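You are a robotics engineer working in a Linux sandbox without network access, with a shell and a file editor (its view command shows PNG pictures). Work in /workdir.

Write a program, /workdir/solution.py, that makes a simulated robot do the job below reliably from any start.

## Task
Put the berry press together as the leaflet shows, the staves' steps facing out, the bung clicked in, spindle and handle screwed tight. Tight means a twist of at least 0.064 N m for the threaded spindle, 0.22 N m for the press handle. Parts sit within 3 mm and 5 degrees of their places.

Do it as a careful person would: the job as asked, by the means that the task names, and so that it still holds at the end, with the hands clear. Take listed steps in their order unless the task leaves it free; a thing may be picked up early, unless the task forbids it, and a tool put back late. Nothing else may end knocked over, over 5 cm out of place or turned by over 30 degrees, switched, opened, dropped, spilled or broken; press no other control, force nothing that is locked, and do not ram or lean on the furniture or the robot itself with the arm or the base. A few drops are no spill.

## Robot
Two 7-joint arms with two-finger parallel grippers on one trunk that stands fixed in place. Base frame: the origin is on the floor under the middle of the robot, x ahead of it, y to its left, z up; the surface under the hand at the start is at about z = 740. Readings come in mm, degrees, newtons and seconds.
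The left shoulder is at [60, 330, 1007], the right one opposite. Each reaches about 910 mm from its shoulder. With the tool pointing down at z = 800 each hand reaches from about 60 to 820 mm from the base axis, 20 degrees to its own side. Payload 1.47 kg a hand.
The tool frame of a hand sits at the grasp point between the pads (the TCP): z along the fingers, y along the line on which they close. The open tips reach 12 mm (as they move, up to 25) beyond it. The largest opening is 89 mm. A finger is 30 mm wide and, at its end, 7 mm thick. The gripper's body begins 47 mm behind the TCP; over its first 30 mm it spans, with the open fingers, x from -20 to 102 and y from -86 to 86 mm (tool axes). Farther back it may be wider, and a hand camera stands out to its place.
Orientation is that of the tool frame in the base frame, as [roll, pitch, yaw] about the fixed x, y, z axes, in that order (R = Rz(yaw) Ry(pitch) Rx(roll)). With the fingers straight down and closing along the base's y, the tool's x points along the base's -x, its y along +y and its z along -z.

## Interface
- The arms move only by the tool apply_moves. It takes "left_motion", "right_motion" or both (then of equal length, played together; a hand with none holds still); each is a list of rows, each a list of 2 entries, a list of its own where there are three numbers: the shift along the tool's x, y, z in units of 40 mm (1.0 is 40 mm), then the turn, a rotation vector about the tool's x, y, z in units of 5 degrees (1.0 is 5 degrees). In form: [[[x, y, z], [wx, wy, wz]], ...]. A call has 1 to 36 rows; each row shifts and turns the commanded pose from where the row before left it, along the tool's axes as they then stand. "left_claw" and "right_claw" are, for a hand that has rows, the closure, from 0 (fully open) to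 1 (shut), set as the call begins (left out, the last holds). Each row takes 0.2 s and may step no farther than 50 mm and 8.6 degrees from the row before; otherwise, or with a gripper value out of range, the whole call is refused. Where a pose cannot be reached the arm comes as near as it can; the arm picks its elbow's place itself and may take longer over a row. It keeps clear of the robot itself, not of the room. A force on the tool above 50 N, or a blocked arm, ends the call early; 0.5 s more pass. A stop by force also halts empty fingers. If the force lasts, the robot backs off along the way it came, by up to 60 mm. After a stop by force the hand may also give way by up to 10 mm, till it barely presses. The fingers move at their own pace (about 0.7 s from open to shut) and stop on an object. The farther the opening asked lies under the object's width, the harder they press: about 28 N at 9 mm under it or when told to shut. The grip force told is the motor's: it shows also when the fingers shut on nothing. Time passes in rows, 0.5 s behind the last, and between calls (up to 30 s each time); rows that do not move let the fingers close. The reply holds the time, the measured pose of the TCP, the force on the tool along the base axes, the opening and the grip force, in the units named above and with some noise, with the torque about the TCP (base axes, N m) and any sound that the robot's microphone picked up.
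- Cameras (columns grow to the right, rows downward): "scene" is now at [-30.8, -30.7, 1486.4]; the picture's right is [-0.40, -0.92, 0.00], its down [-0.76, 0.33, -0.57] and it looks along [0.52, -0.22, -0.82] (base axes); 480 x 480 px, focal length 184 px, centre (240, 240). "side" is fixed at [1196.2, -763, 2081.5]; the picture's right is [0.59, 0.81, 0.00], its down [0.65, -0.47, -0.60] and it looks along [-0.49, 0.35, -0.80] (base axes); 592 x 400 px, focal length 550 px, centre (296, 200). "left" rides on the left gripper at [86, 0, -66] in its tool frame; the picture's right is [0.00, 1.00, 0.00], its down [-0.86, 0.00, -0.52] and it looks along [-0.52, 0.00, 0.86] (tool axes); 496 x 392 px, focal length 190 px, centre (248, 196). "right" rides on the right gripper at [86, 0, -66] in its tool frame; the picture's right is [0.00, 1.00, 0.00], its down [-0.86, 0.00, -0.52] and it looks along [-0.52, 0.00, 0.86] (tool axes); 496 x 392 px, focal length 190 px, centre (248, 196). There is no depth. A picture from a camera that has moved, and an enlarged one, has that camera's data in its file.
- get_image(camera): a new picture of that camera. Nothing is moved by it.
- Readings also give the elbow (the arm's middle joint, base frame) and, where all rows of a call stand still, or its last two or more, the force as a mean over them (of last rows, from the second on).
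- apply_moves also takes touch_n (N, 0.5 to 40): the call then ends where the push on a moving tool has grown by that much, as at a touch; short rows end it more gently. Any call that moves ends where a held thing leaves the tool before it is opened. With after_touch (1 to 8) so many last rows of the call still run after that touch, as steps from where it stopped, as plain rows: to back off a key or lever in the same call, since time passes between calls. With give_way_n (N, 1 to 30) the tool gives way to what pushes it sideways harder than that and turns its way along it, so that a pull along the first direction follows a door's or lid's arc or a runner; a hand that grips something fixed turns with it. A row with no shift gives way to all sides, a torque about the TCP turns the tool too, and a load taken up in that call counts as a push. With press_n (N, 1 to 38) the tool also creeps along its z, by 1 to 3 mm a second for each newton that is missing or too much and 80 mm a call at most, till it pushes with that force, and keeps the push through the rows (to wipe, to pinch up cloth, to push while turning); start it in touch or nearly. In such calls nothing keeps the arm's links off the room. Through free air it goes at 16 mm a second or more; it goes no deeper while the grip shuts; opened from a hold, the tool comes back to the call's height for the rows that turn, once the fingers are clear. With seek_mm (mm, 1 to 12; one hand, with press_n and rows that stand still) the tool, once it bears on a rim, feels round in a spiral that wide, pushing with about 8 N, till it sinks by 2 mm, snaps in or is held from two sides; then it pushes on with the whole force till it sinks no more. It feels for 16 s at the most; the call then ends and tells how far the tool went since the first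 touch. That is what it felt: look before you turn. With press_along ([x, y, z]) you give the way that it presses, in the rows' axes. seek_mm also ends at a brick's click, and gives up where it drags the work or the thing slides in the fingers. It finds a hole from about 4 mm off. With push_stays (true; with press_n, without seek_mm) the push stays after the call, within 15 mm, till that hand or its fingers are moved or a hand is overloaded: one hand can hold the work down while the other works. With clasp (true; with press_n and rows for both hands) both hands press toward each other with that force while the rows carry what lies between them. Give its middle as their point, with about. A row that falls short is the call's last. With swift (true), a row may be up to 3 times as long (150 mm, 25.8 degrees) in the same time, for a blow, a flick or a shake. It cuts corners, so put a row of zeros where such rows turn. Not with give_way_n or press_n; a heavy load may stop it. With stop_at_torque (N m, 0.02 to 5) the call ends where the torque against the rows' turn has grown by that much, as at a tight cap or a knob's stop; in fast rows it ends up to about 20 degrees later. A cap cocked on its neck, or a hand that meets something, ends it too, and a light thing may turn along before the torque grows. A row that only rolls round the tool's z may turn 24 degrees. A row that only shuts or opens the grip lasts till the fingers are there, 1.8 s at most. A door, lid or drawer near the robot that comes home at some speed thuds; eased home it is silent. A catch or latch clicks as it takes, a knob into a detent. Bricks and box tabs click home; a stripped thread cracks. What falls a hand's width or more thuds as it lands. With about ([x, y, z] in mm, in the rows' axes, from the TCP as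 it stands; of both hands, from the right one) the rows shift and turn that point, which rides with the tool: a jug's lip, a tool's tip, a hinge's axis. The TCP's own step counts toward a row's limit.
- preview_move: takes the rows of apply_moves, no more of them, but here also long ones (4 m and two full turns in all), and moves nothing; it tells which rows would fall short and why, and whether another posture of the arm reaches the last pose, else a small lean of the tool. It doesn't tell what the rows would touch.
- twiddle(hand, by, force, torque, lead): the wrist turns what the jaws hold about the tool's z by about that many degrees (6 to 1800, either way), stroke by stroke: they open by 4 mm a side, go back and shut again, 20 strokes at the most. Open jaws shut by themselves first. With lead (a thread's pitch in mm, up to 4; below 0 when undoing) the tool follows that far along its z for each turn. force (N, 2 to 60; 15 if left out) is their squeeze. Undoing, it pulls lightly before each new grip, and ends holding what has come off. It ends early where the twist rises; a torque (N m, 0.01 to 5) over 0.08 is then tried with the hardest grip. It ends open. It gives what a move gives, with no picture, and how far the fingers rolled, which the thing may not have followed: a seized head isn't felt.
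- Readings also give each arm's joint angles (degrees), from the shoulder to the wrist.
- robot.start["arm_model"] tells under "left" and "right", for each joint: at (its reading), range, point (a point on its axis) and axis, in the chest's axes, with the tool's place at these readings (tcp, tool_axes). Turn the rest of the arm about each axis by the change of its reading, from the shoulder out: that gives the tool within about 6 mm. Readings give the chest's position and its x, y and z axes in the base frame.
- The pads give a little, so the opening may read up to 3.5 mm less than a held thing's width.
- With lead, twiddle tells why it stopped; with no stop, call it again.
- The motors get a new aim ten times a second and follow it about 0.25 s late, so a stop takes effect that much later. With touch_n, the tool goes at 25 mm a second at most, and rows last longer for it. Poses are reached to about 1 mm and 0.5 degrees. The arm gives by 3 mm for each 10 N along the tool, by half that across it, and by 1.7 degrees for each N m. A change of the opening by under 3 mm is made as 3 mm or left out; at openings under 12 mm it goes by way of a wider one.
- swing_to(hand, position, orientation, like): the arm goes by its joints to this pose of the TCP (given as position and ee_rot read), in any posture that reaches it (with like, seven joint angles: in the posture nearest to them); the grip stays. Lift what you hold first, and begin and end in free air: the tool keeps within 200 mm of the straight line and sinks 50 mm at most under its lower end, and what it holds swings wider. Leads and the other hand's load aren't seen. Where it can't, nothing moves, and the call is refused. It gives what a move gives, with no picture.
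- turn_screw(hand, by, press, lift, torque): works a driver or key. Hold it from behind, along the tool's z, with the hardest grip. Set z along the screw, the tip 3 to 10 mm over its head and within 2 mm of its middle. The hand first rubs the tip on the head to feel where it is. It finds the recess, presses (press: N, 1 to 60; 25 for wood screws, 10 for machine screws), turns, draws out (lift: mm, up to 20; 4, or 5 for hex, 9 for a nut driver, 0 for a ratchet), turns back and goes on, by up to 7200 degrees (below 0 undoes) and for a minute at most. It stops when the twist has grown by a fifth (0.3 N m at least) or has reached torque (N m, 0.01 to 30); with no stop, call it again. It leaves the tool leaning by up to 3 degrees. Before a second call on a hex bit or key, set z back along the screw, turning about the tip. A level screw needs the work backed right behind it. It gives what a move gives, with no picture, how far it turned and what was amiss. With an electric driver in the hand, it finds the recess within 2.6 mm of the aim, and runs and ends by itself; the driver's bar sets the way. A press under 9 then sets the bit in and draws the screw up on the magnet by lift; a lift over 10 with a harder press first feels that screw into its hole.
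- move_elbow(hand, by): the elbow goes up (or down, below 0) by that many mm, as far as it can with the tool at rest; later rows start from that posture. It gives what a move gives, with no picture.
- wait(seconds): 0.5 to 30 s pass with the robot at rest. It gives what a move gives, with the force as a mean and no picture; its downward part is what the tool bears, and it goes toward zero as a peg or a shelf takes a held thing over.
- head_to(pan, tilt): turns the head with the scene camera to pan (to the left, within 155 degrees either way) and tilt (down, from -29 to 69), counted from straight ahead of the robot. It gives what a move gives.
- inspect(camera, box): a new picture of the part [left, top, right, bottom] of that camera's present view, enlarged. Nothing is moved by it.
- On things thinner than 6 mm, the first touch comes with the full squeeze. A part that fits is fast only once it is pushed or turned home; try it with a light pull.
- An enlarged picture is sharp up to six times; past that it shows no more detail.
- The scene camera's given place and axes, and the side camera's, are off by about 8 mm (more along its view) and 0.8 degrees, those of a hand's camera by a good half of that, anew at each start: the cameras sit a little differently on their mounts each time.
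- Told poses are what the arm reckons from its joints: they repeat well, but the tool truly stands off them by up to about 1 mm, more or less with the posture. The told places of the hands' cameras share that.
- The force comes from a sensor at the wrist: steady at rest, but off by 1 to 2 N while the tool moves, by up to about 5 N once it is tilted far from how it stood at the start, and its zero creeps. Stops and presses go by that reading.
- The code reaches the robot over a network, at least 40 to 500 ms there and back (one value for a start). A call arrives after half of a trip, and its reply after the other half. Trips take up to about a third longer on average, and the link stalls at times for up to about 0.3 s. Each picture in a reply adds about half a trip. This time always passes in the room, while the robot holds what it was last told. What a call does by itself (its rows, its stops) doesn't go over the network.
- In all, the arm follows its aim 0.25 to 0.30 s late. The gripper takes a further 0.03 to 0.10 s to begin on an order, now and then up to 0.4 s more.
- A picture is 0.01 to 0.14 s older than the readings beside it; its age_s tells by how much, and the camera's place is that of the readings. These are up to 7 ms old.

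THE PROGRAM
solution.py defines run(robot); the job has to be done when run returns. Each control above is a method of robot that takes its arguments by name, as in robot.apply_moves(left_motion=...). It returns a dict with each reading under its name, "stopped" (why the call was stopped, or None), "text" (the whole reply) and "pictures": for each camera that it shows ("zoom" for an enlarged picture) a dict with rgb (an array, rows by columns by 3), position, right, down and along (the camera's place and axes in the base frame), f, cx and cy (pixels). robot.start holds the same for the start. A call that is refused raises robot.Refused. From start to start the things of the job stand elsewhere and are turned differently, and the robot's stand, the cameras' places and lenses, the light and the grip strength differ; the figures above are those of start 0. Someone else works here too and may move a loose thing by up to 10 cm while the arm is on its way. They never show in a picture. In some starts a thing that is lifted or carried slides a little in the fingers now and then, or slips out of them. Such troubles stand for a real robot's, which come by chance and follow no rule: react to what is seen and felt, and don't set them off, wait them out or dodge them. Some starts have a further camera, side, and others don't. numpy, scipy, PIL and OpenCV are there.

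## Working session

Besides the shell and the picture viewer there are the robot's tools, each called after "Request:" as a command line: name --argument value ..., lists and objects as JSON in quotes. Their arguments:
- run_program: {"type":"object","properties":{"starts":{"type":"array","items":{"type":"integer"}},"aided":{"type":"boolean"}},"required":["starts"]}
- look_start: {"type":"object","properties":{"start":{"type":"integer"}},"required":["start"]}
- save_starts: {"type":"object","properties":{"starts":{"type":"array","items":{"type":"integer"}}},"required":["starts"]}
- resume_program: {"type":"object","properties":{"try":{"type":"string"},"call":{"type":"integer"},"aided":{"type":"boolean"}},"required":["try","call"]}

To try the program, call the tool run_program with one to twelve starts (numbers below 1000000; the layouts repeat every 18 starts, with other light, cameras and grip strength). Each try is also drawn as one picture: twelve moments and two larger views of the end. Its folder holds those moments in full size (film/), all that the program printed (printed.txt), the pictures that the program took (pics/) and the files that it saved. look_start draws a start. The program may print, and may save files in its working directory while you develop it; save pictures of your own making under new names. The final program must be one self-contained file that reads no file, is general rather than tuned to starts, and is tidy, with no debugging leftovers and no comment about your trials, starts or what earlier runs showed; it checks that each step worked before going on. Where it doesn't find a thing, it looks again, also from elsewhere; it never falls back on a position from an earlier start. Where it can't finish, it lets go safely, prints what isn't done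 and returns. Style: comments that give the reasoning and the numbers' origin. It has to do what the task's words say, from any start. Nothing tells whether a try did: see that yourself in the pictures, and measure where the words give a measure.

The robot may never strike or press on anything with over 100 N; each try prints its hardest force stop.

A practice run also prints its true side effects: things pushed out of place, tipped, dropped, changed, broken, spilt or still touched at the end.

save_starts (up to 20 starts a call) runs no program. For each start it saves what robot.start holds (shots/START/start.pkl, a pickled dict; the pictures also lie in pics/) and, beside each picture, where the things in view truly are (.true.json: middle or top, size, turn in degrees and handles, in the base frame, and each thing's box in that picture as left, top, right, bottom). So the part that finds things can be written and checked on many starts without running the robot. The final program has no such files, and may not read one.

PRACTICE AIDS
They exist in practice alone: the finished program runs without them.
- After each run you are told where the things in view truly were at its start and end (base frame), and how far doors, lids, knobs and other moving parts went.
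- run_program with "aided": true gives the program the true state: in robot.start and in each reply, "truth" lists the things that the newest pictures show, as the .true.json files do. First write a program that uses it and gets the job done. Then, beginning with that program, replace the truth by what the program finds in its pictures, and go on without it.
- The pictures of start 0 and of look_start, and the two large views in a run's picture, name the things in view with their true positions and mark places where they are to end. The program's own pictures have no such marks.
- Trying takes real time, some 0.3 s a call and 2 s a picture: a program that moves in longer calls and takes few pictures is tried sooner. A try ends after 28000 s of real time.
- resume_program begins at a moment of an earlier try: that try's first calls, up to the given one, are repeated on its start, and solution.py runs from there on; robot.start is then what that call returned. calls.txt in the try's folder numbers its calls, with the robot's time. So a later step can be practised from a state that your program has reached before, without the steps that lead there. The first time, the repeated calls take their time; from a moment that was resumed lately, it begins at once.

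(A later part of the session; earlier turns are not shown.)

```bash
cd /workdir; cat src/a_geometry.py src/b_parts.py
```

```text
"""Put the berry press together.

Every part has a small CAD-like model. The hand cameras find the parts by matching the
models' edges, a planner picks grips that are within reach and clear of the neighbours, and
each part is set in by touch. The right hand assembles. The left hand only passes on what
the right cannot reach, by way of a free spot on the table.

Lengths are in mm, angles in degrees, forces in N. A pose is a 4 x 4 matrix.
"""
import copy
import re
from collections import namedtuple

import cv2
import numpy as np
from numpy.lib.stride_tricks import sliding_window_view
from scipy.spatial import ConvexHull, cKDTree
from scipy.spatial.transform import Rotation

TABLE = 740.0                       # height of the table top, from the task


class Setback(Exception):
    """A step did not work; looking again and retrying may cure it."""


class Awkward(Setback):
    """The hand cannot do it from this stance; it takes a new plan, but no new look."""


class Impasse(Exception):
    """The job cannot go on."""


# ------------------------------------------------------------------------------ geometry

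def shift(x=0.0, y=0.0, z=0.0):
    pose = np.eye(4)
    pose[:3, 3] = x, y, z
    return pose


def turn(x=0.0, y=0.0, z=0.0):
    """The pose turned by the rotation vector (x, y, z)."""
    pose = np.eye(4)
    pose[:3, :3] = Rotation.from_rotvec([x, y, z], degrees=True).as_matrix()
    return pose


def inverse(pose):
    return np.linalg.inv(pose)


def carry(pose, points):
    """Points given in the frame `pose`, expressed in its parent frame."""
    return np.asarray(points, float) @ pose[:3, :3].T + pose[:3, 3]


def rotation_vector(pose):
    return Rotation.from_matrix(pose[:3, :3]).as_rotvec(degrees=True)


def gap(a, b):
    """Distance and angle between two poses."""
    step = inverse(a) @ b
    return np.linalg.norm(step[:3, 3]), np.linalg.norm(rotation_vector(step))


def raised(pose, height):
    return shift(z=height) @ pose


def box_corners(low, high):
    return np.array([(x, y, z) for x in (low[0], high[0]) for y in (low[1], high[1])
                     for z in (low[2], high[2])], float)


STILL = np.eye(4)
DOWN = turn(y=180)                  # fingers down, camera on the robot's side


def tool_pose(position, yaw, tilt=0.0):
    """Fingers down, turned by `yaw`; a positive `tilt` lifts the camera's side."""
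    return shift(*position) @ turn(z=yaw) @ DOWN @ turn(y=tilt)


class Shape:
    """A model: sharp edges and cylinders to be seen, convex solids to hide and to touch."""

    def __init__(self, spacing=3.0):
        self.spacing = spacing
        self.points, self.tangents = np.zeros((0, 3)), np.zeros((0, 3))
        self.cylinders = []         # their outline depends on where the eye is
        self.solids = []            # (corners, planes) of what blocks the view
        self.skin = np.zeros((0, 3))

    def _edge(self, points, tangents, at):
        self.points = np.vstack([self.points, carry(at, points)])
        self.tangents = np.vstack([self.tangents, tangents @ at[:3, :3].T])

    def line(self, start, end, at=STILL):
        start, span = np.array(start, float), np.subtract(end, start)
        length = np.linalg.norm(span)
        count = max(5, int(length / self.spacing))      # so that short edges have a say too
        along = np.arange(1, count + 1)[:, None] / (count + 1)
        self._edge(start + along * span, np.tile(span / length, (count, 1)), at)

    def ring(self, radius, z, at=STILL):
        angles = np.linspace(0, 2 * np.pi, int(np.clip(2.5 * radius, 20, 72)), endpoint=False)
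        c, s = np.cos(angles), np.sin(angles)
        self._edge(np.c_[radius * c, radius * s, z + 0 * c], np.c_[-s, c, 0 * c], at)

    def solid(self, corners, at=STILL, hides=True):
        corners = carry(at, corners)
        hull = ConvexHull(corners)
        if hides:
            self.solids.append((corners, np.unique(hull.equations.round(3), axis=0)))
        # Points on its faces, so close that no part of the gripper slips between them.
        points, pitch = [corners], max(4.0, 0.8 * self.spacing)
        for a, b, c in corners[hull.simplices]:
            count = int(max(np.linalg.norm(v) for v in (b - a, c - a, c - b)) / pitch) + 1
            i, j = np.nonzero(np.add.outer(np.arange(count + 1), np.arange(count + 1)) <= count)
            points.append(a + np.outer(i / count, b - a) + np.outer(j / count, c - a))
        points = np.vstack([self.skin] + points)
        self.skin = points[np.unique(np.round(points / pitch), axis=0, return_index=True)[1]]

    def box(self, low, high, at=STILL):
        corners = box_corners(low, high)
        self.solid(corners, at)
        for i in range(8):
            for bit in (1, 2, 4):
                if not i & bit:
                    self.line(corners[i], corners[i | bit], at)

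    def disc(self, radius, bottom, top, at=STILL, hides=True):
        """A round solid with no edges of its own."""
        angles = np.linspace(0, 2 * np.pi, 24, endpoint=False)
        self.solid([(radius * np.cos(a), radius * np.sin(a), z)
                    for a in angles for z in (bottom, top)], at, hides)

    def wall(self, inner, outer, bottom, top, hides=True):
        """A ring-shaped solid, made of 24 straight pieces."""
        half = inner * np.tan(np.pi / 24)
        for k in range(24):
            self.solid(box_corners((inner, -half, bottom), (outer, half, top)),
                       turn(z=15 * k), hides)

    def cylinder(self, radius, bottom, top, at=STILL, rims=True):
        self.disc(radius, bottom, top, at)
        self.cylinders.append((*carry(at, [(0, 0, bottom), (0, 0, top)]), radius))
        if rims:
            self.ring(radius, bottom, at)
            self.ring(radius, top, at)

    def edges(self, eye):
        """Edge points and their directions, with the cylinders' outlines as seen from `eye`."""
        points, tangents = [self.points], [self.tangents]
        for start, end, radius in self.cylinders:
            length = np.linalg.norm(end - start)
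            axis = (end - start) / length
            toward = eye - start - axis * ((eye - start) @ axis)
            distance = np.linalg.norm(toward)
            if distance < 1.5 * radius:
                continue
            toward, cosine = toward / distance, radius / distance
            aside = np.cross(axis, toward) * np.sqrt(1 - cosine ** 2)
            count = max(2, int(length / self.spacing))
            spine = start + np.arange(1, count + 1)[:, None] / (count + 1) * (end - start)
            for sign in (1, -1):
                points.append(spine + radius * (cosine * toward + sign * aside))
                tangents.append(np.tile(axis, (count, 1)))
        return np.vstack(points), np.vstack(tangents)

    def contains(self, points, depth):
        """Whether any of the points lies that deep in one of the solids."""
        return any(((points @ planes[:, :3].T + planes[:, 3]).max(1) < -depth).any()
                   for _, planes in self.solids)

    def hides(self, points, eye):
        """For each point, whether one of the solids stands between it and the eye."""
        hidden = np.zeros(len(points), bool)
        for _, planes in self.solids:
            # The solid is shrunk by 0.3 mm, so that it does not hide its own edges.
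            room = -planes[:, 3] - 0.3 - points @ planes[:, :3].T
            rate = (eye - points) @ planes[:, :3].T
            crossing = room / np.where(abs(rate) < 1e-9, 1e-9, rate)
            enters = np.where(rate < 0, crossing, 0).max(1)
            leaves = np.where(rate >= 0, crossing, 1).min(1)
            hidden |= np.maximum(enters, 0) < np.minimum(leaves, 1)
        return hidden


# --------------------------------------------------------------------------------- parts
# Sizes were measured on the parts. Each model's origin is the middle of its underside when
# it stands as in the press.

ALONG_X = turn(y=90)                # lays a cylinder's axis along x


def base_shape():
    """The spout points along x."""
    shape = Shape(spacing=6)
    for k in range(10):
        pocket = turn(z=18 + 36 * k)
        for side in (-12.3, 12.3):
            shape.line((48, side, 40), (62, side, 40), pocket)
        for radius, half, z in ((65.3, 20, 42), (63, 12, 42), (46, 12, 41.3), (42.8, 12, 41.3)):
            shape.line((radius, -half, z), (radius, half, z), pocket)
        shape.solid(box_corners((42.8, -14, 20), (65.3, 14, 40)), pocket)
    shape.cylinder(9, 20, 50, rims=False)
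    shape.ring(9, 50)
    shape.ring(4, 50)
    shape.ring(98.65, 30.1)
    shape.ring(94.5, 30.7)
    shape.ring(9.3, 24, shift(83))
    shape.ring(6.2, 24, shift(83))
    shape.cylinder(5.7, 98, 113, shift(z=9) @ ALONG_X, rims=False)
    shape.ring(5.7, 113, shift(z=9) @ ALONG_X)
    shape.disc(98.6, 0, 20)
    shape.wall(94.5, 98.6, 20, 30.7, hides=False)
    shape.wall(63, 68, 38, 42, hides=False)
    return shape


def round_shape(radius, height, hole=None):
    shape = Shape()
    shape.cylinder(radius, 0, height)
    if hole:
        shape.ring(hole, height)
        shape.ring(hole, 0)
    return shape


def bung_shape():
    """A spool with a short peg under it."""
    shape = Shape(spacing=1.5)
    shape.cylinder(5.75, 0, 4.6, rims=False)
    shape.cylinder(8.55, 4.6, 8.5, rims=False)
    shape.cylinder(7.05, 12, 29, rims=False)
    shape.cylinder(8.55, 32.5, 36, rims=False)
    shape.disc(7, 8, 33)
    for radius, z in ((5.75, 0), (8.55, 4.6), (8.2, 36.4)):
        shape.ring(radius, z)
    return shape


def plate_shape():
    shape = round_shape(40.6, 15.5)
    shape.box((-35, -15.35, 15.5), (35, 15.35, 34))
    shape.ring(10.5, 34)
    return shape


def spindle_shape():
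    shape = Shape()
    shape.cylinder(5.9, 8, 110, rims=False)
    shape.disc(4, 0, 113)
    shape.ring(4.8, 113)
    return shape


def stave_shape():
    """The step is on the +x side."""
    shape = Shape(spacing=4)
    outline = [(-7.4, 0), (7.4, 0), (7.4, 79.5), (1.45, 79.5), (1.45, 100.7), (-2, 104.6),
               (-7.4, 104.6)]
    for (x0, z0), (x1, z1) in zip(outline, outline[1:] + outline[:1]):
        shape.line((x0, -11.9, z0), (x0, 11.9, z0))
        for y in (-11.9, 11.9):
            shape.line((x0, y, z0), (x1, y, z1))
    shape.solid(box_corners((-7.4, -11.9, 0), (7.4, 11.9, 79.5)))
    shape.solid([(x, y, z) for x, z in outline[3:] + [(-7.4, 78), (1.45, 78)]
                 for y in (-11.9, 11.9)])
    return shape


def hoop_shape():
    shape = Shape()
    for radius in (58, 60.7):
        shape.ring(radius, 0)
        shape.ring(radius, 16.9)
    shape.wall(58.1, 60.5, 0, 16.9)
    for side in (0, 180):
        shape.box((60.7, -7.5, 1.6), (88.3, 7.5, 15.5), turn(z=side))
    return shape


def block_shape():
    shape = Shape()
    shape.box((-33.8, -14.85, 0), (33.8, 14.85, 33.8))
    shape.ring(7.3, 33.8)
    shape.ring(7.3, 0)
    return shape


def handle_shape():
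    """A threaded hub with two arms along x."""
    shape = round_shape(13.7, 26, 6.2)
    for side in (0, 180):
        arm = turn(z=side) @ shift(z=15.8) @ ALONG_X
        shape.cylinder(5.3, 14, 41, arm, rims=False)
        shape.cylinder(7.75, 45.5, 52, arm, rims=False)
        shape.disc(5.3, 41, 54.5, arm)
        shape.line((54.5, -4, 15.8), (54.5, 4, 15.8), turn(z=side))
    return shape


def rack_shape():
    shape = Shape(spacing=6)
    shape.box((-48, -135, 0), (48, 135, 27.8))
    return shape


def leaflet_shape():
    """A board that leans back along x from its lower edge, on a foot plate. It is taken a
    little larger than it is (424 mm wide), since it is located less well than the parts."""
    shape = Shape(spacing=10)
    shape.solid([(x + depth, y, z) for x, z in ((0, 0), (149, 272)) for depth in (-4, 4)
                 for y in (-220, 220)])
    shape.solid(box_corners((0, -212, 0), (190, 212, 2)))
    return shape


def tip_length(opening):
    """How far the fingertips reach beyond the TCP: the jaws swing on links."""
    return np.interp(opening, (0, 18, 31, 45, 62, 88.8), (24.7, 25.3, 25, 23.6, 21, 12.5))


PAD = 16.0                          # half the width of a finger
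PAD_MIDDLE = 17.0                   # beyond the TCP: about where a part is pinched


class Grip:
    """A way to hold a part: `tool` is the tool's pose in the part's frame."""

    def __init__(self, point, across, width, play, tilt=0.0, corner=0.0, cost=0.0):
        """The fingertips' edge, at `corner` from its middle, lies on `point`. With `across`
        0 the jaws close along the part's y. `play` is the room on each side when letting go."""
        self.tool = tool_pose(point, across, tilt) @ shift(-corner, 0, -tip_length(width))
        self.width, self.cost = width, cost
        self.wide = min(width + 18, 88)
        self.loose = min(width + 2 * play, 88)


def grips_from_above(point, across, width, play, cost=0.0):
    """The straight grip, and leaning ones for a part that is hard to get at."""
    grips = [Grip(point, across, width, play, cost=cost)]
    for tilt in (15, -15, 30, -30):
        # The lower corner of the pad goes no deeper than the straight grip's edge.
        corner = carry(shift(*point) @ turn(z=across), (np.sign(tilt) * 9, 0, 0))
        grips.append(Grip(corner, across, width, play, tilt, -np.sign(tilt) * PAD,
                          cost + abs(tilt) / 5))
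    return grips


def standing_up(point, across, width, below):
    """The grip that stands up a part lying on its side facing `across`, `below` mm under
    `point`. It leans by 55 degrees, as far as the wrist clears the table; after a quarter turn
    the part is upright and the tool leans 35 degrees the other way."""
    corner = carry(shift(*point) @ turn(z=across), (min(below - 1.5, 12), 0, 0))
    return [Grip(corner, across, width, 8, -35, -PAD, cost=2)]


def turned(frame, grips):
    """The grips, which were given in `frame`, in the part's own frame."""
    for grip in grips:
        grip.tool = frame @ grip.tool
    return grips


def grips_when_lying(point, across, width, below, cost=2.0):
    """Grips from above on such a part, to move it to where there is room to stand it up."""
    return turned(shift(*point) @ turn(z=across) @ turn(y=-90), [
        grip for side in (0, 180) for grip in
        grips_from_above((0, 0, -min(below - 1.5, 12)), side, width, 6, cost)])


class Kind:
    """What is known of one sort of thing."""

    def __init__(self, name, shape, colour, grips=(), fold=1, lying=(), lookalikes=(),
                 reversible=False):
        """`colour` is its brightness and its blue over red, as logarithms against the table
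        around it. It looks the same `fold` times in a turn about z, and nearly so after the
        motions in `lookalikes`, given in its own frame. `lying` lists the rotations, besides
        upright, in which it can rest. If `reversible`, it serves as well upside down."""
        self.name, self.shape, self.grips, self.fold = name, shape, list(grips), fold
        self.colour, self.lookalikes, self.reversible = np.array(colour), lookalikes, reversible
        self.symmetries = [turn(z=360 * k / fold) for k in range(fold)]
        self.rests = [STILL]
        for rotation in lying:
            skin = carry(rotation, shape.skin)
            x, y, _ = (skin.min(0) + skin.max(0)) / 2
            self.rests.append(shift(-x, -y, -skin[:, 2].min()) @ rotation)
        self.middle = (shape.skin.min(0) + shape.skin.max(0)) / 2
        self.radius = np.linalg.norm(shape.skin - self.middle, axis=1).max()


def end_over_end(length):
    return shift(z=length) @ turn(y=180)


ROUND = 24                          # a round part is tried in steps of 15 degrees
ON_SIDE, OVER, ABOUT = [turn(y=90)], turn(y=180), turn(z=180)

BASE = Kind('base', base_shape(), (-0.65, -0.1), lookalikes=[turn(z=36 * k) for k in range(1, 10)])
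# Shifted by whole slots, the rack still lays most of its staves on staves.
RACK = Kind('rack', rack_shape(), (-0.45, -0.17),
            lookalikes=[ABOUT] + [shift(x, y) @ way for way in (STILL, ABOUT) for x, y in (
                (50, 0), (-50, 0), (0, 54), (0, -54), (0, 108), (0, -108))])
LEAFLET = Kind('leaflet', leaflet_shape(), (0, 0.35))
HOLDER = Kind('spindle holder', round_shape(26.2, 30.7, 6.5), (-0.33, -0.16), fold=ROUND)
STAND = Kind('bung stand', round_shape(18, 10.7, 6.4), (-0.4, -0.17), fold=ROUND)
BUNG = Kind('bung', bung_shape(), (0, 0.12), fold=ROUND, lying=ON_SIDE + [OVER],
            lookalikes=[end_over_end(36)],
            grips=grips_from_above((0, 0, 26), 0, 17, 6)
            + standing_up((0, 0, 32), 0, 17, 8.5) + grips_when_lying((0, 0, 18), 0, 17, 8.5)
            + turned(OVER, standing_up((0, 0, -8), 0, 17, 8.5)))
PLATE = Kind('plate', plate_shape(), (-0.1, -0.02), fold=2,
             grips=grips_from_above((0, 0, 19), 0, 31, 5))
SPINDLE = Kind('spindle', spindle_shape(), (-0.4, 0.3), fold=ROUND, lying=ON_SIDE,
               lookalikes=[end_over_end(113)],
               grips=grips_from_above((0, 0, 88), 0, 11.5, 5)
               + standing_up((0, 0, 95), 0, 11.5, 5.9)
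               + grips_when_lying((0, 0, 60), 0, 11.5, 5.9))
STAVE = Kind('stave', stave_shape(), (-0.35, -0.17),
             lying=[turn(y=90), turn(y=-90), turn(x=90), turn(x=-90)],
             lookalikes=[ABOUT, end_over_end(104.6), end_over_end(104.6) @ ABOUT],
             grips=[grip for side in (0, 180) for grip in
                    grips_from_above((-3, 0, 88), side + 90, 9, 4.5)
                    + [Grip((-3, y, 88), side + 90, 9, 4.5, cost=0.5) for y in (-3, 3)]
                    + standing_up((-3, 0, 94), side + 90, 9, 11.9)
                    + standing_up((0, 0, 90), side, 23.8, 7.4)
                    + grips_when_lying((0, 0, 50), side + 90, 14.8, 11.9)
                    + grips_when_lying((0, 0, 50), side, 23.8, 7.4)
                    # Shallow ones, for a stave that lies on or against something.
                    + [grip for z in (25, 50, 70) for grip in
                       grips_when_lying((0, 0, z), side + 90, 14.8, 3, cost=4)
                       + grips_when_lying((0, 0, z), side, 23.8, 3, cost=4)]])
# The hoop goes on by a lug. Its wall serves to bring it nearer when no lug is in reach.
HOOP = Kind('hoop', hoop_shape(), (-1.15, 0.07), fold=2, reversible=True,
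            grips=grips_from_above((78, 0, 2), 0, 15.5, 6)
            + grips_from_above((78, 0, 2), 180, 15.5, 6, cost=1)
            + [Grip(carry(turn(z=angle), (58.3, 0, 2)), angle + side, 4.5, 8, cost=3)
               for angle in (45, 67, 90, 113, 135) for side in (90, 270)])
# The spindle's tip meets the palm unless the lower block is held by its top 6.5 mm.
BLOCK = Kind('block', block_shape(), (-0.7, -0.19), fold=2, reversible=True,
             lying=[turn(x=90), turn(y=90)],
             grips=grips_from_above((0, 0, 15), 0, 30, 4)
             + grips_from_above((0, 0, 27.3), 0, 30, 4, cost=2)
             + grips_from_above((0, 0, 15), 90, 67.6, 5, cost=6)
             + [grip for side in (0, 180) for grip in
                standing_up((0, 0, 24), side + 90, 67.6, 14.85)
                + standing_up((0, 0, 24), side, 30, 33.8)
                + grips_when_lying((0, 0, 17), side + 90, 67.6, 14.85)
                + grips_when_lying((0, 0, 17), side, 30, 33.8)])
WASHER = Kind('washer', round_shape(20.6, 11.2, 6.7), (-0.27, 0.23), fold=ROUND, reversible=True,
              grips=grips_from_above((0, 0, 2), 0, 41, 5))
HANDLE = Kind('handle', handle_shape(), (-0.66, -0.38), fold=2, reversible=True,
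              grips=grips_from_above((0, 0, 6), 0, 28, 5))

RACK_SLOTS = [shift(x, 54 * k, 6) for x in (25, -25) for k in range(-2, 3)]
HOLDER_SLOT = shift(z=4.8)


class Thing:
    """One thing on the table, in a hand or in the press."""

    def __init__(self, kind, pose=STILL, host=None):
        """With a `host` (the rack, the holder, a hand or the base) it moves along with that."""
        self.kind, self.host, self.riders = kind, None, []
        self.local = pose
        self.put(pose, host)
        self.haunts = []            # (host, pose in it): where to look first if it goes missing
        self.decoys = []            # where it seemed to be from afar, but was not
        self.lost_at = None         # where it went missing, until a hand has it again
        self.snags = 0              # how often no way was found to take it

    @property
    def pose(self):
        return self.host.pose @ self.local if self.host else self.local

    @pose.setter
    def pose(self, pose):
        self.local = inverse(self.host.pose) @ pose if self.host else pose

    def put(self, pose, host=None):
        if self.host:
            self.host.riders.remove(self)
        self.host = host
        if host:
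            host.riders.append(self)
        self.pose = pose

    @property
    def middle(self):
        return carry(self.pose, self.kind.middle)

    def skin(self):
        return carry(self.pose, self.kind.shape.skin)
```

```bash
cd /workdir; cat src/c_arm.py
```

```text
# ----------------------------------------------------------------------------------- arm

FULL_OPENING = 88.8
# The hand camera in the tool frame, from the task: columns right, down, along, position.
CAMERA = np.array([[0, -0.8556, -0.5176, 86], [1, 0, 0, 0], [0, -0.5176, 0.8556, -66],
                   [0, 0, 0, 1]])
# From the arm model: the two long links, and the wrist's centre behind and beside the TCP.
UPPER_ARM, FOREARM, WRIST_BEHIND, WRIST_ASIDE = 297.7, 351.2, 247.0, 76.0
LONGEST_STRETCH = UPPER_ARM + FOREARM - 9       # the elbow is kept a little bent
HIGH = TABLE + 345                  # the hands clear the leaflet, the tallest thing, by 50 mm
PARKED_JOINTS = [-30, -32, -5, 126, -3, 85, -84]        # either arm, with the elbow up


def gripper_boxes(opening):
    """The hand as boxes (low corner, high corner) in the tool frame, for y >= 0 only: it is
    symmetric. The first five are one finger with its links, then comes the palm."""
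    half, tip = opening / 2, tip_length(opening)
    return np.array([
        [(-PAD, half, tip - 8), (PAD, half + 7, tip)],
        [(-PAD, half, tip - 40), (PAD, half + 12, tip - 8)],
        [(-PAD, half, tip - 47), (PAD, half + 17, tip - 34)],
        [(-19, half, tip - 56), (19, min(half + 34, 80), tip - 47)],
        [(-20, min(half, 20), -75), (20, min(half + 50, 86), tip - 56)],
        [(-22, -50, -70), (30, 50, -46.5)],
        [(-42, -64, -165), (42, 64, -66)],              # body
        [(62, -27, -125), (120, 27, -50)],              # camera
        [(-62, -30, -126), (-33, 30, -73)],             # connector
        [(-62, -62, -300), (62, 62, -150)],             # flange
    ], float)


class Arm:
    """One arm, with its latest readings and its camera."""

    def __init__(self, robot, side):
        self.robot, self.side = robot, side
        self.sign = 1 if side == 'left' else -1
        self.shoulder = np.array([60, 330 * self.sign, 1007.0])
        self.parking = tool_pose((310, 520 * self.sign, HIGH), 180 - 50 * self.sign)
        self.mount = STILL          # the camera's true pose in the frame of its told one
        self.calibrated = False
        self.table_colour = None
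        self.riders, self.grip = [], None       # the part that it holds, and how
        self.grasp = 0.0            # the opening with which it took that part
        self.failures = []          # poses that it turned out not to reach
        self.sounds = []
        self.why = ''  # DEV
        self.read(robot.start)

    @property
    def pose(self):
        return self.tool

    @property
    def load(self):
        return self.riders[0] if self.riders else None

    def read(self, reply):
        self.reply = reply
        for line in reply.get('text', '').splitlines():
            if line.startswith('heard'):
                self.sounds += re.findall(r'\w+', line)[1:]
        self.tool = shift(*reply[self.side + '_position'])
        self.tool[:3, :3] = Rotation.from_euler('xyz', reply[self.side + '_ee_rot'],
                                                degrees=True).as_matrix()
        self.force = np.array(reply[self.side + '_force'])
        self.opening = reply[self.side + '_gripper_width']
        return reply

    # --- reach

    def azimuth(self, pose):
        x, y = pose[:2, 3] - self.shoulder[:2]
        return np.degrees(np.arctan2(y, x))

    def wrist(self, pose):
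        """From the shoulder to the wrist's centre, with the elbow up."""
        axis = pose[:3, 2]
        behind = pose[:3, 3] - WRIST_BEHIND * axis - self.shoulder
        aside = behind - axis * (behind @ axis)
        return behind - WRIST_ASIDE * aside / max(np.linalg.norm(aside), 1e-6)

    def split(self, pose):
        """The pose's lean (a rotation vector) and its yaw counted from the arm's direction."""
        pivot = np.cross((0, 0, -1), pose[:3, 2])
        size = np.linalg.norm(pivot)
        lean = pivot / max(size, 1e-9) * np.degrees(np.arctan2(size, -pose[2, 2]))
        upright = turn(*-lean) @ pose
        yaw = np.degrees(np.arctan2(-upright[0, 1], upright[1, 1]))
        return lean, (yaw - self.azimuth(pose)) % 360

    def strain(self, pose):
        """0 for an easy pose, growing toward the arm's limits, infinite beyond them."""
        stretch = np.linalg.norm(self.wrist(pose))
        # The last joint's stops lie at yaws of 5 and 355 when the elbow is up.
        winding = abs(self.split(pose)[1] - 180)
        if not 135 < stretch < LONGEST_STRETCH or winding > 160:
            return np.inf
        return (max(0, stretch - 610) / 10 + max(0, 220 - stretch) / 20
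                + max(0, winding - 110) / 15)

    def failed_at(self, pose):
        return any(distance < 30 and angle < 20
                   for distance, angle in (gap(pose, failure) for failure in self.failures))

    # --- moving

    def path(self, start, end, step=45.0, from_here=False):
        """Poses on the straight way, turning so that the last joint never meets its stop."""
        (lean0, yaw0), (lean1, yaw1) = self.split(start), self.split(end)
        if from_here:
            joint = self.reply[self.side + '_joint angles'][6]
            yaw0 += 360 * round((180 + self.sign * joint - yaw0) / 360)
        if gap(start, end)[1] < 15 and abs(yaw1 - yaw0) > 300:
            yaw1 += 360 * round((yaw0 - yaw1) / 360)
        yaw0, yaw1 = yaw0 + self.azimuth(start), yaw1 + self.azimuth(end)
        way = end[:3, 3] - start[:3, 3]
        angle = abs(yaw1 - yaw0) + np.linalg.norm(lean1 - lean0)
        count = int(max(np.linalg.norm(way) / step, angle / 8)) + 1
        return [shift(*start[:3, 3] + s * way) @ turn(*lean0 + s * (lean1 - lean0))
                @ turn(z=yaw0 + s * (yaw1 - yaw0)) @ DOWN
                for s in np.arange(1, count + 1) / count]

    def rows(self, poses):
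        """The rows that lead through the poses, in units of 40 mm and 5 degrees."""
        steps = [inverse(a) @ b for a, b in zip([self.tool] + poses, poses)]
        return [[(s[:3, 3] / 40).tolist(), (rotation_vector(s) / 5).tolist()] for s in steps]

    def play(self, rows, opening=None, **options):
        """Run the rows. Returns why they were stopped, or None."""
        if opening is not None:
            options[self.side + '_claw'] = float(np.clip(1 - opening / FULL_OPENING, 0, 1))
        for first in range(0, len(rows), 36):
            options[self.side + '_motion'] = rows[first:first + 36]
            if self.read(self.robot.apply_moves(**options))['stopped']:
                break
        return self.reply['stopped']

    def track(self, stops, step):
        poses = self.path(self.tool, stops[0], step, from_here=True)
        for start, end in zip(stops, stops[1:]):
            poses += self.path(start, end, step)
        return poses

    def move(self, *stops, step=45.0, **options):
        return self.play(self.rows(self.track(stops, step)), **options)

    def reaches(self, *stops):
        """Whether the arm can follow that way from its present posture."""
        poses = self.track(stops, 45)
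        poses = poses[::-(len(poses) // 36 + 1)][::-1]      # a preview has 36 rows at most
        try:
            reply = self.robot.preview_move(**{self.side + '_motion': self.rows(poses)})
        except self.robot.Refused:  # too long to be previewed
            return False
        self.why = re.findall('.*fall short.*', reply['text'])  # DEV
        return 'fall short' not in reply['text']

    def feel(self, pose, force, step=2.0):
        """Go toward `pose` until the push has grown by `force`. Rows of 2 mm make 10 mm/s,
        at which the late stop adds little. Returns how far above `pose` the tool ends."""
        self.move(pose, step=step, touch_n=force)
        return self.tool[2, 3] - pose[2, 3]

    def settle(self, pose, tolerance=0.5):
        """Go there and take out the error that the joints' friction leaves."""
        for _ in range(5):
            distance, angle = gap(self.tool, pose)
            if distance < tolerance and angle < 0.4:
                break
            self.move(pose)

    def jaws(self, opening):
        self.play([[[0, 0, 0], [0, 0, 0]]], opening)

    def lift_elbow(self):
        """The elbow sags sideways over many moves, which would eat up the joints' ranges."""
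        wrist = self.wrist(self.tool)
        length = np.linalg.norm(wrist)
        along = (UPPER_ARM ** 2 - FOREARM ** 2 + length ** 2) / (2 * length)
        rise = wrist[2] / length
        highest = (self.shoulder[2] + along * rise
                   + np.sqrt(max(0, (UPPER_ARM ** 2 - along ** 2) * (1 - rise ** 2))))
        sag = highest - self.reply[self.side + '_elbow'][2]
        if sag > 45:
            try:
                self.read(self.robot.move_elbow(hand=self.side, by=float(min(sag, 150))))
            except self.robot.Refused:
                pass

    def unwind(self):
        """Take the parking place in the posture with the most freedom. Straight moves can leave
        the shoulder half a turn from that, with two of its joints near their stops."""
        joints = self.reply[self.side + '_joint angles']
        if (gap(self.tool, self.parking)[0] > 60
                or abs(np.subtract(joints, PARKED_JOINTS)).max() > 25):
            orientation = Rotation.from_matrix(self.parking[:3, :3]).as_euler('xyz', degrees=True)
            try:
                self.read(self.robot.swing_to(
                    hand=self.side, position=self.parking[:3, 3].tolist(),
                    orientation=orientation.tolist(), like=PARKED_JOINTS))
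                trace('swung', joints, self.reply['stopped'])  # DEV
            except self.robot.Refused:
                trace('swing refused', joints)  # DEV
                self.lift_elbow()
        return gap(self.tool, self.parking)[0] < 60

    # --- looking

    def camera(self):
        return self.tool @ CAMERA @ self.mount

    def aim(self, point, distance, yaw, tilt):
        """The tool's pose from which the camera looks straight at `point`."""
        camera = tool_pose((0, 0, 0), yaw, tilt) @ CAMERA
        return tool_pose(point - distance * camera[:3, 2] - camera[:3, 3], yaw, tilt)

    def picture(self, box=None):
        if box is None:
            data = self.robot.get_image(camera=self.side)['pictures'][self.side]
        else:
            data = self.robot.inspect(camera=self.side, box=box)['pictures']['zoom']
        return Picture(self, data)

    def close_up(self, things, border=15.0):
        """A picture enlarged on the things, with a border of so many mm."""
        whole = self.robot.start['pictures'][self.side]
        size = np.array(whole['rgb'].shape[1::-1])
        points = carry(inverse(self.camera()), np.vstack([thing.skin() for thing in things]))
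        scale = whole['f'] / points[:, 2:].clip(30)
        low = ((points[:, :2] - border) * scale).min(0) + (whole['cx'], whole['cy'])
        high = ((points[:, :2] + border) * scale).max(0) + (whole['cx'], whole['cy'])
        low, high = low.clip(0, size), high.clip(0, size)
        half = size / 2 * np.clip(((high - low) / size).max(), 1 / 6, 1)   # sharp up to six times
        middle = np.clip((low + high) / 2, half, size - half)
        return self.picture([round(value) for value in (*middle - half, *middle + half)])

    def quarters(self):
        """The whole view in four enlarged pictures that overlap a little."""
        height, width = self.robot.start['pictures'][self.side]['rgb'].shape[:2]
        w, h = round(0.54 * width), round(0.54 * height)
        pictures = [self.picture([u, v, u + w, v + h])
                    for u in (0, width - w) for v in (0, height - h)]
        for picture in pictures:
            picture.mask = picture.without(self.riders)
        return pictures
```

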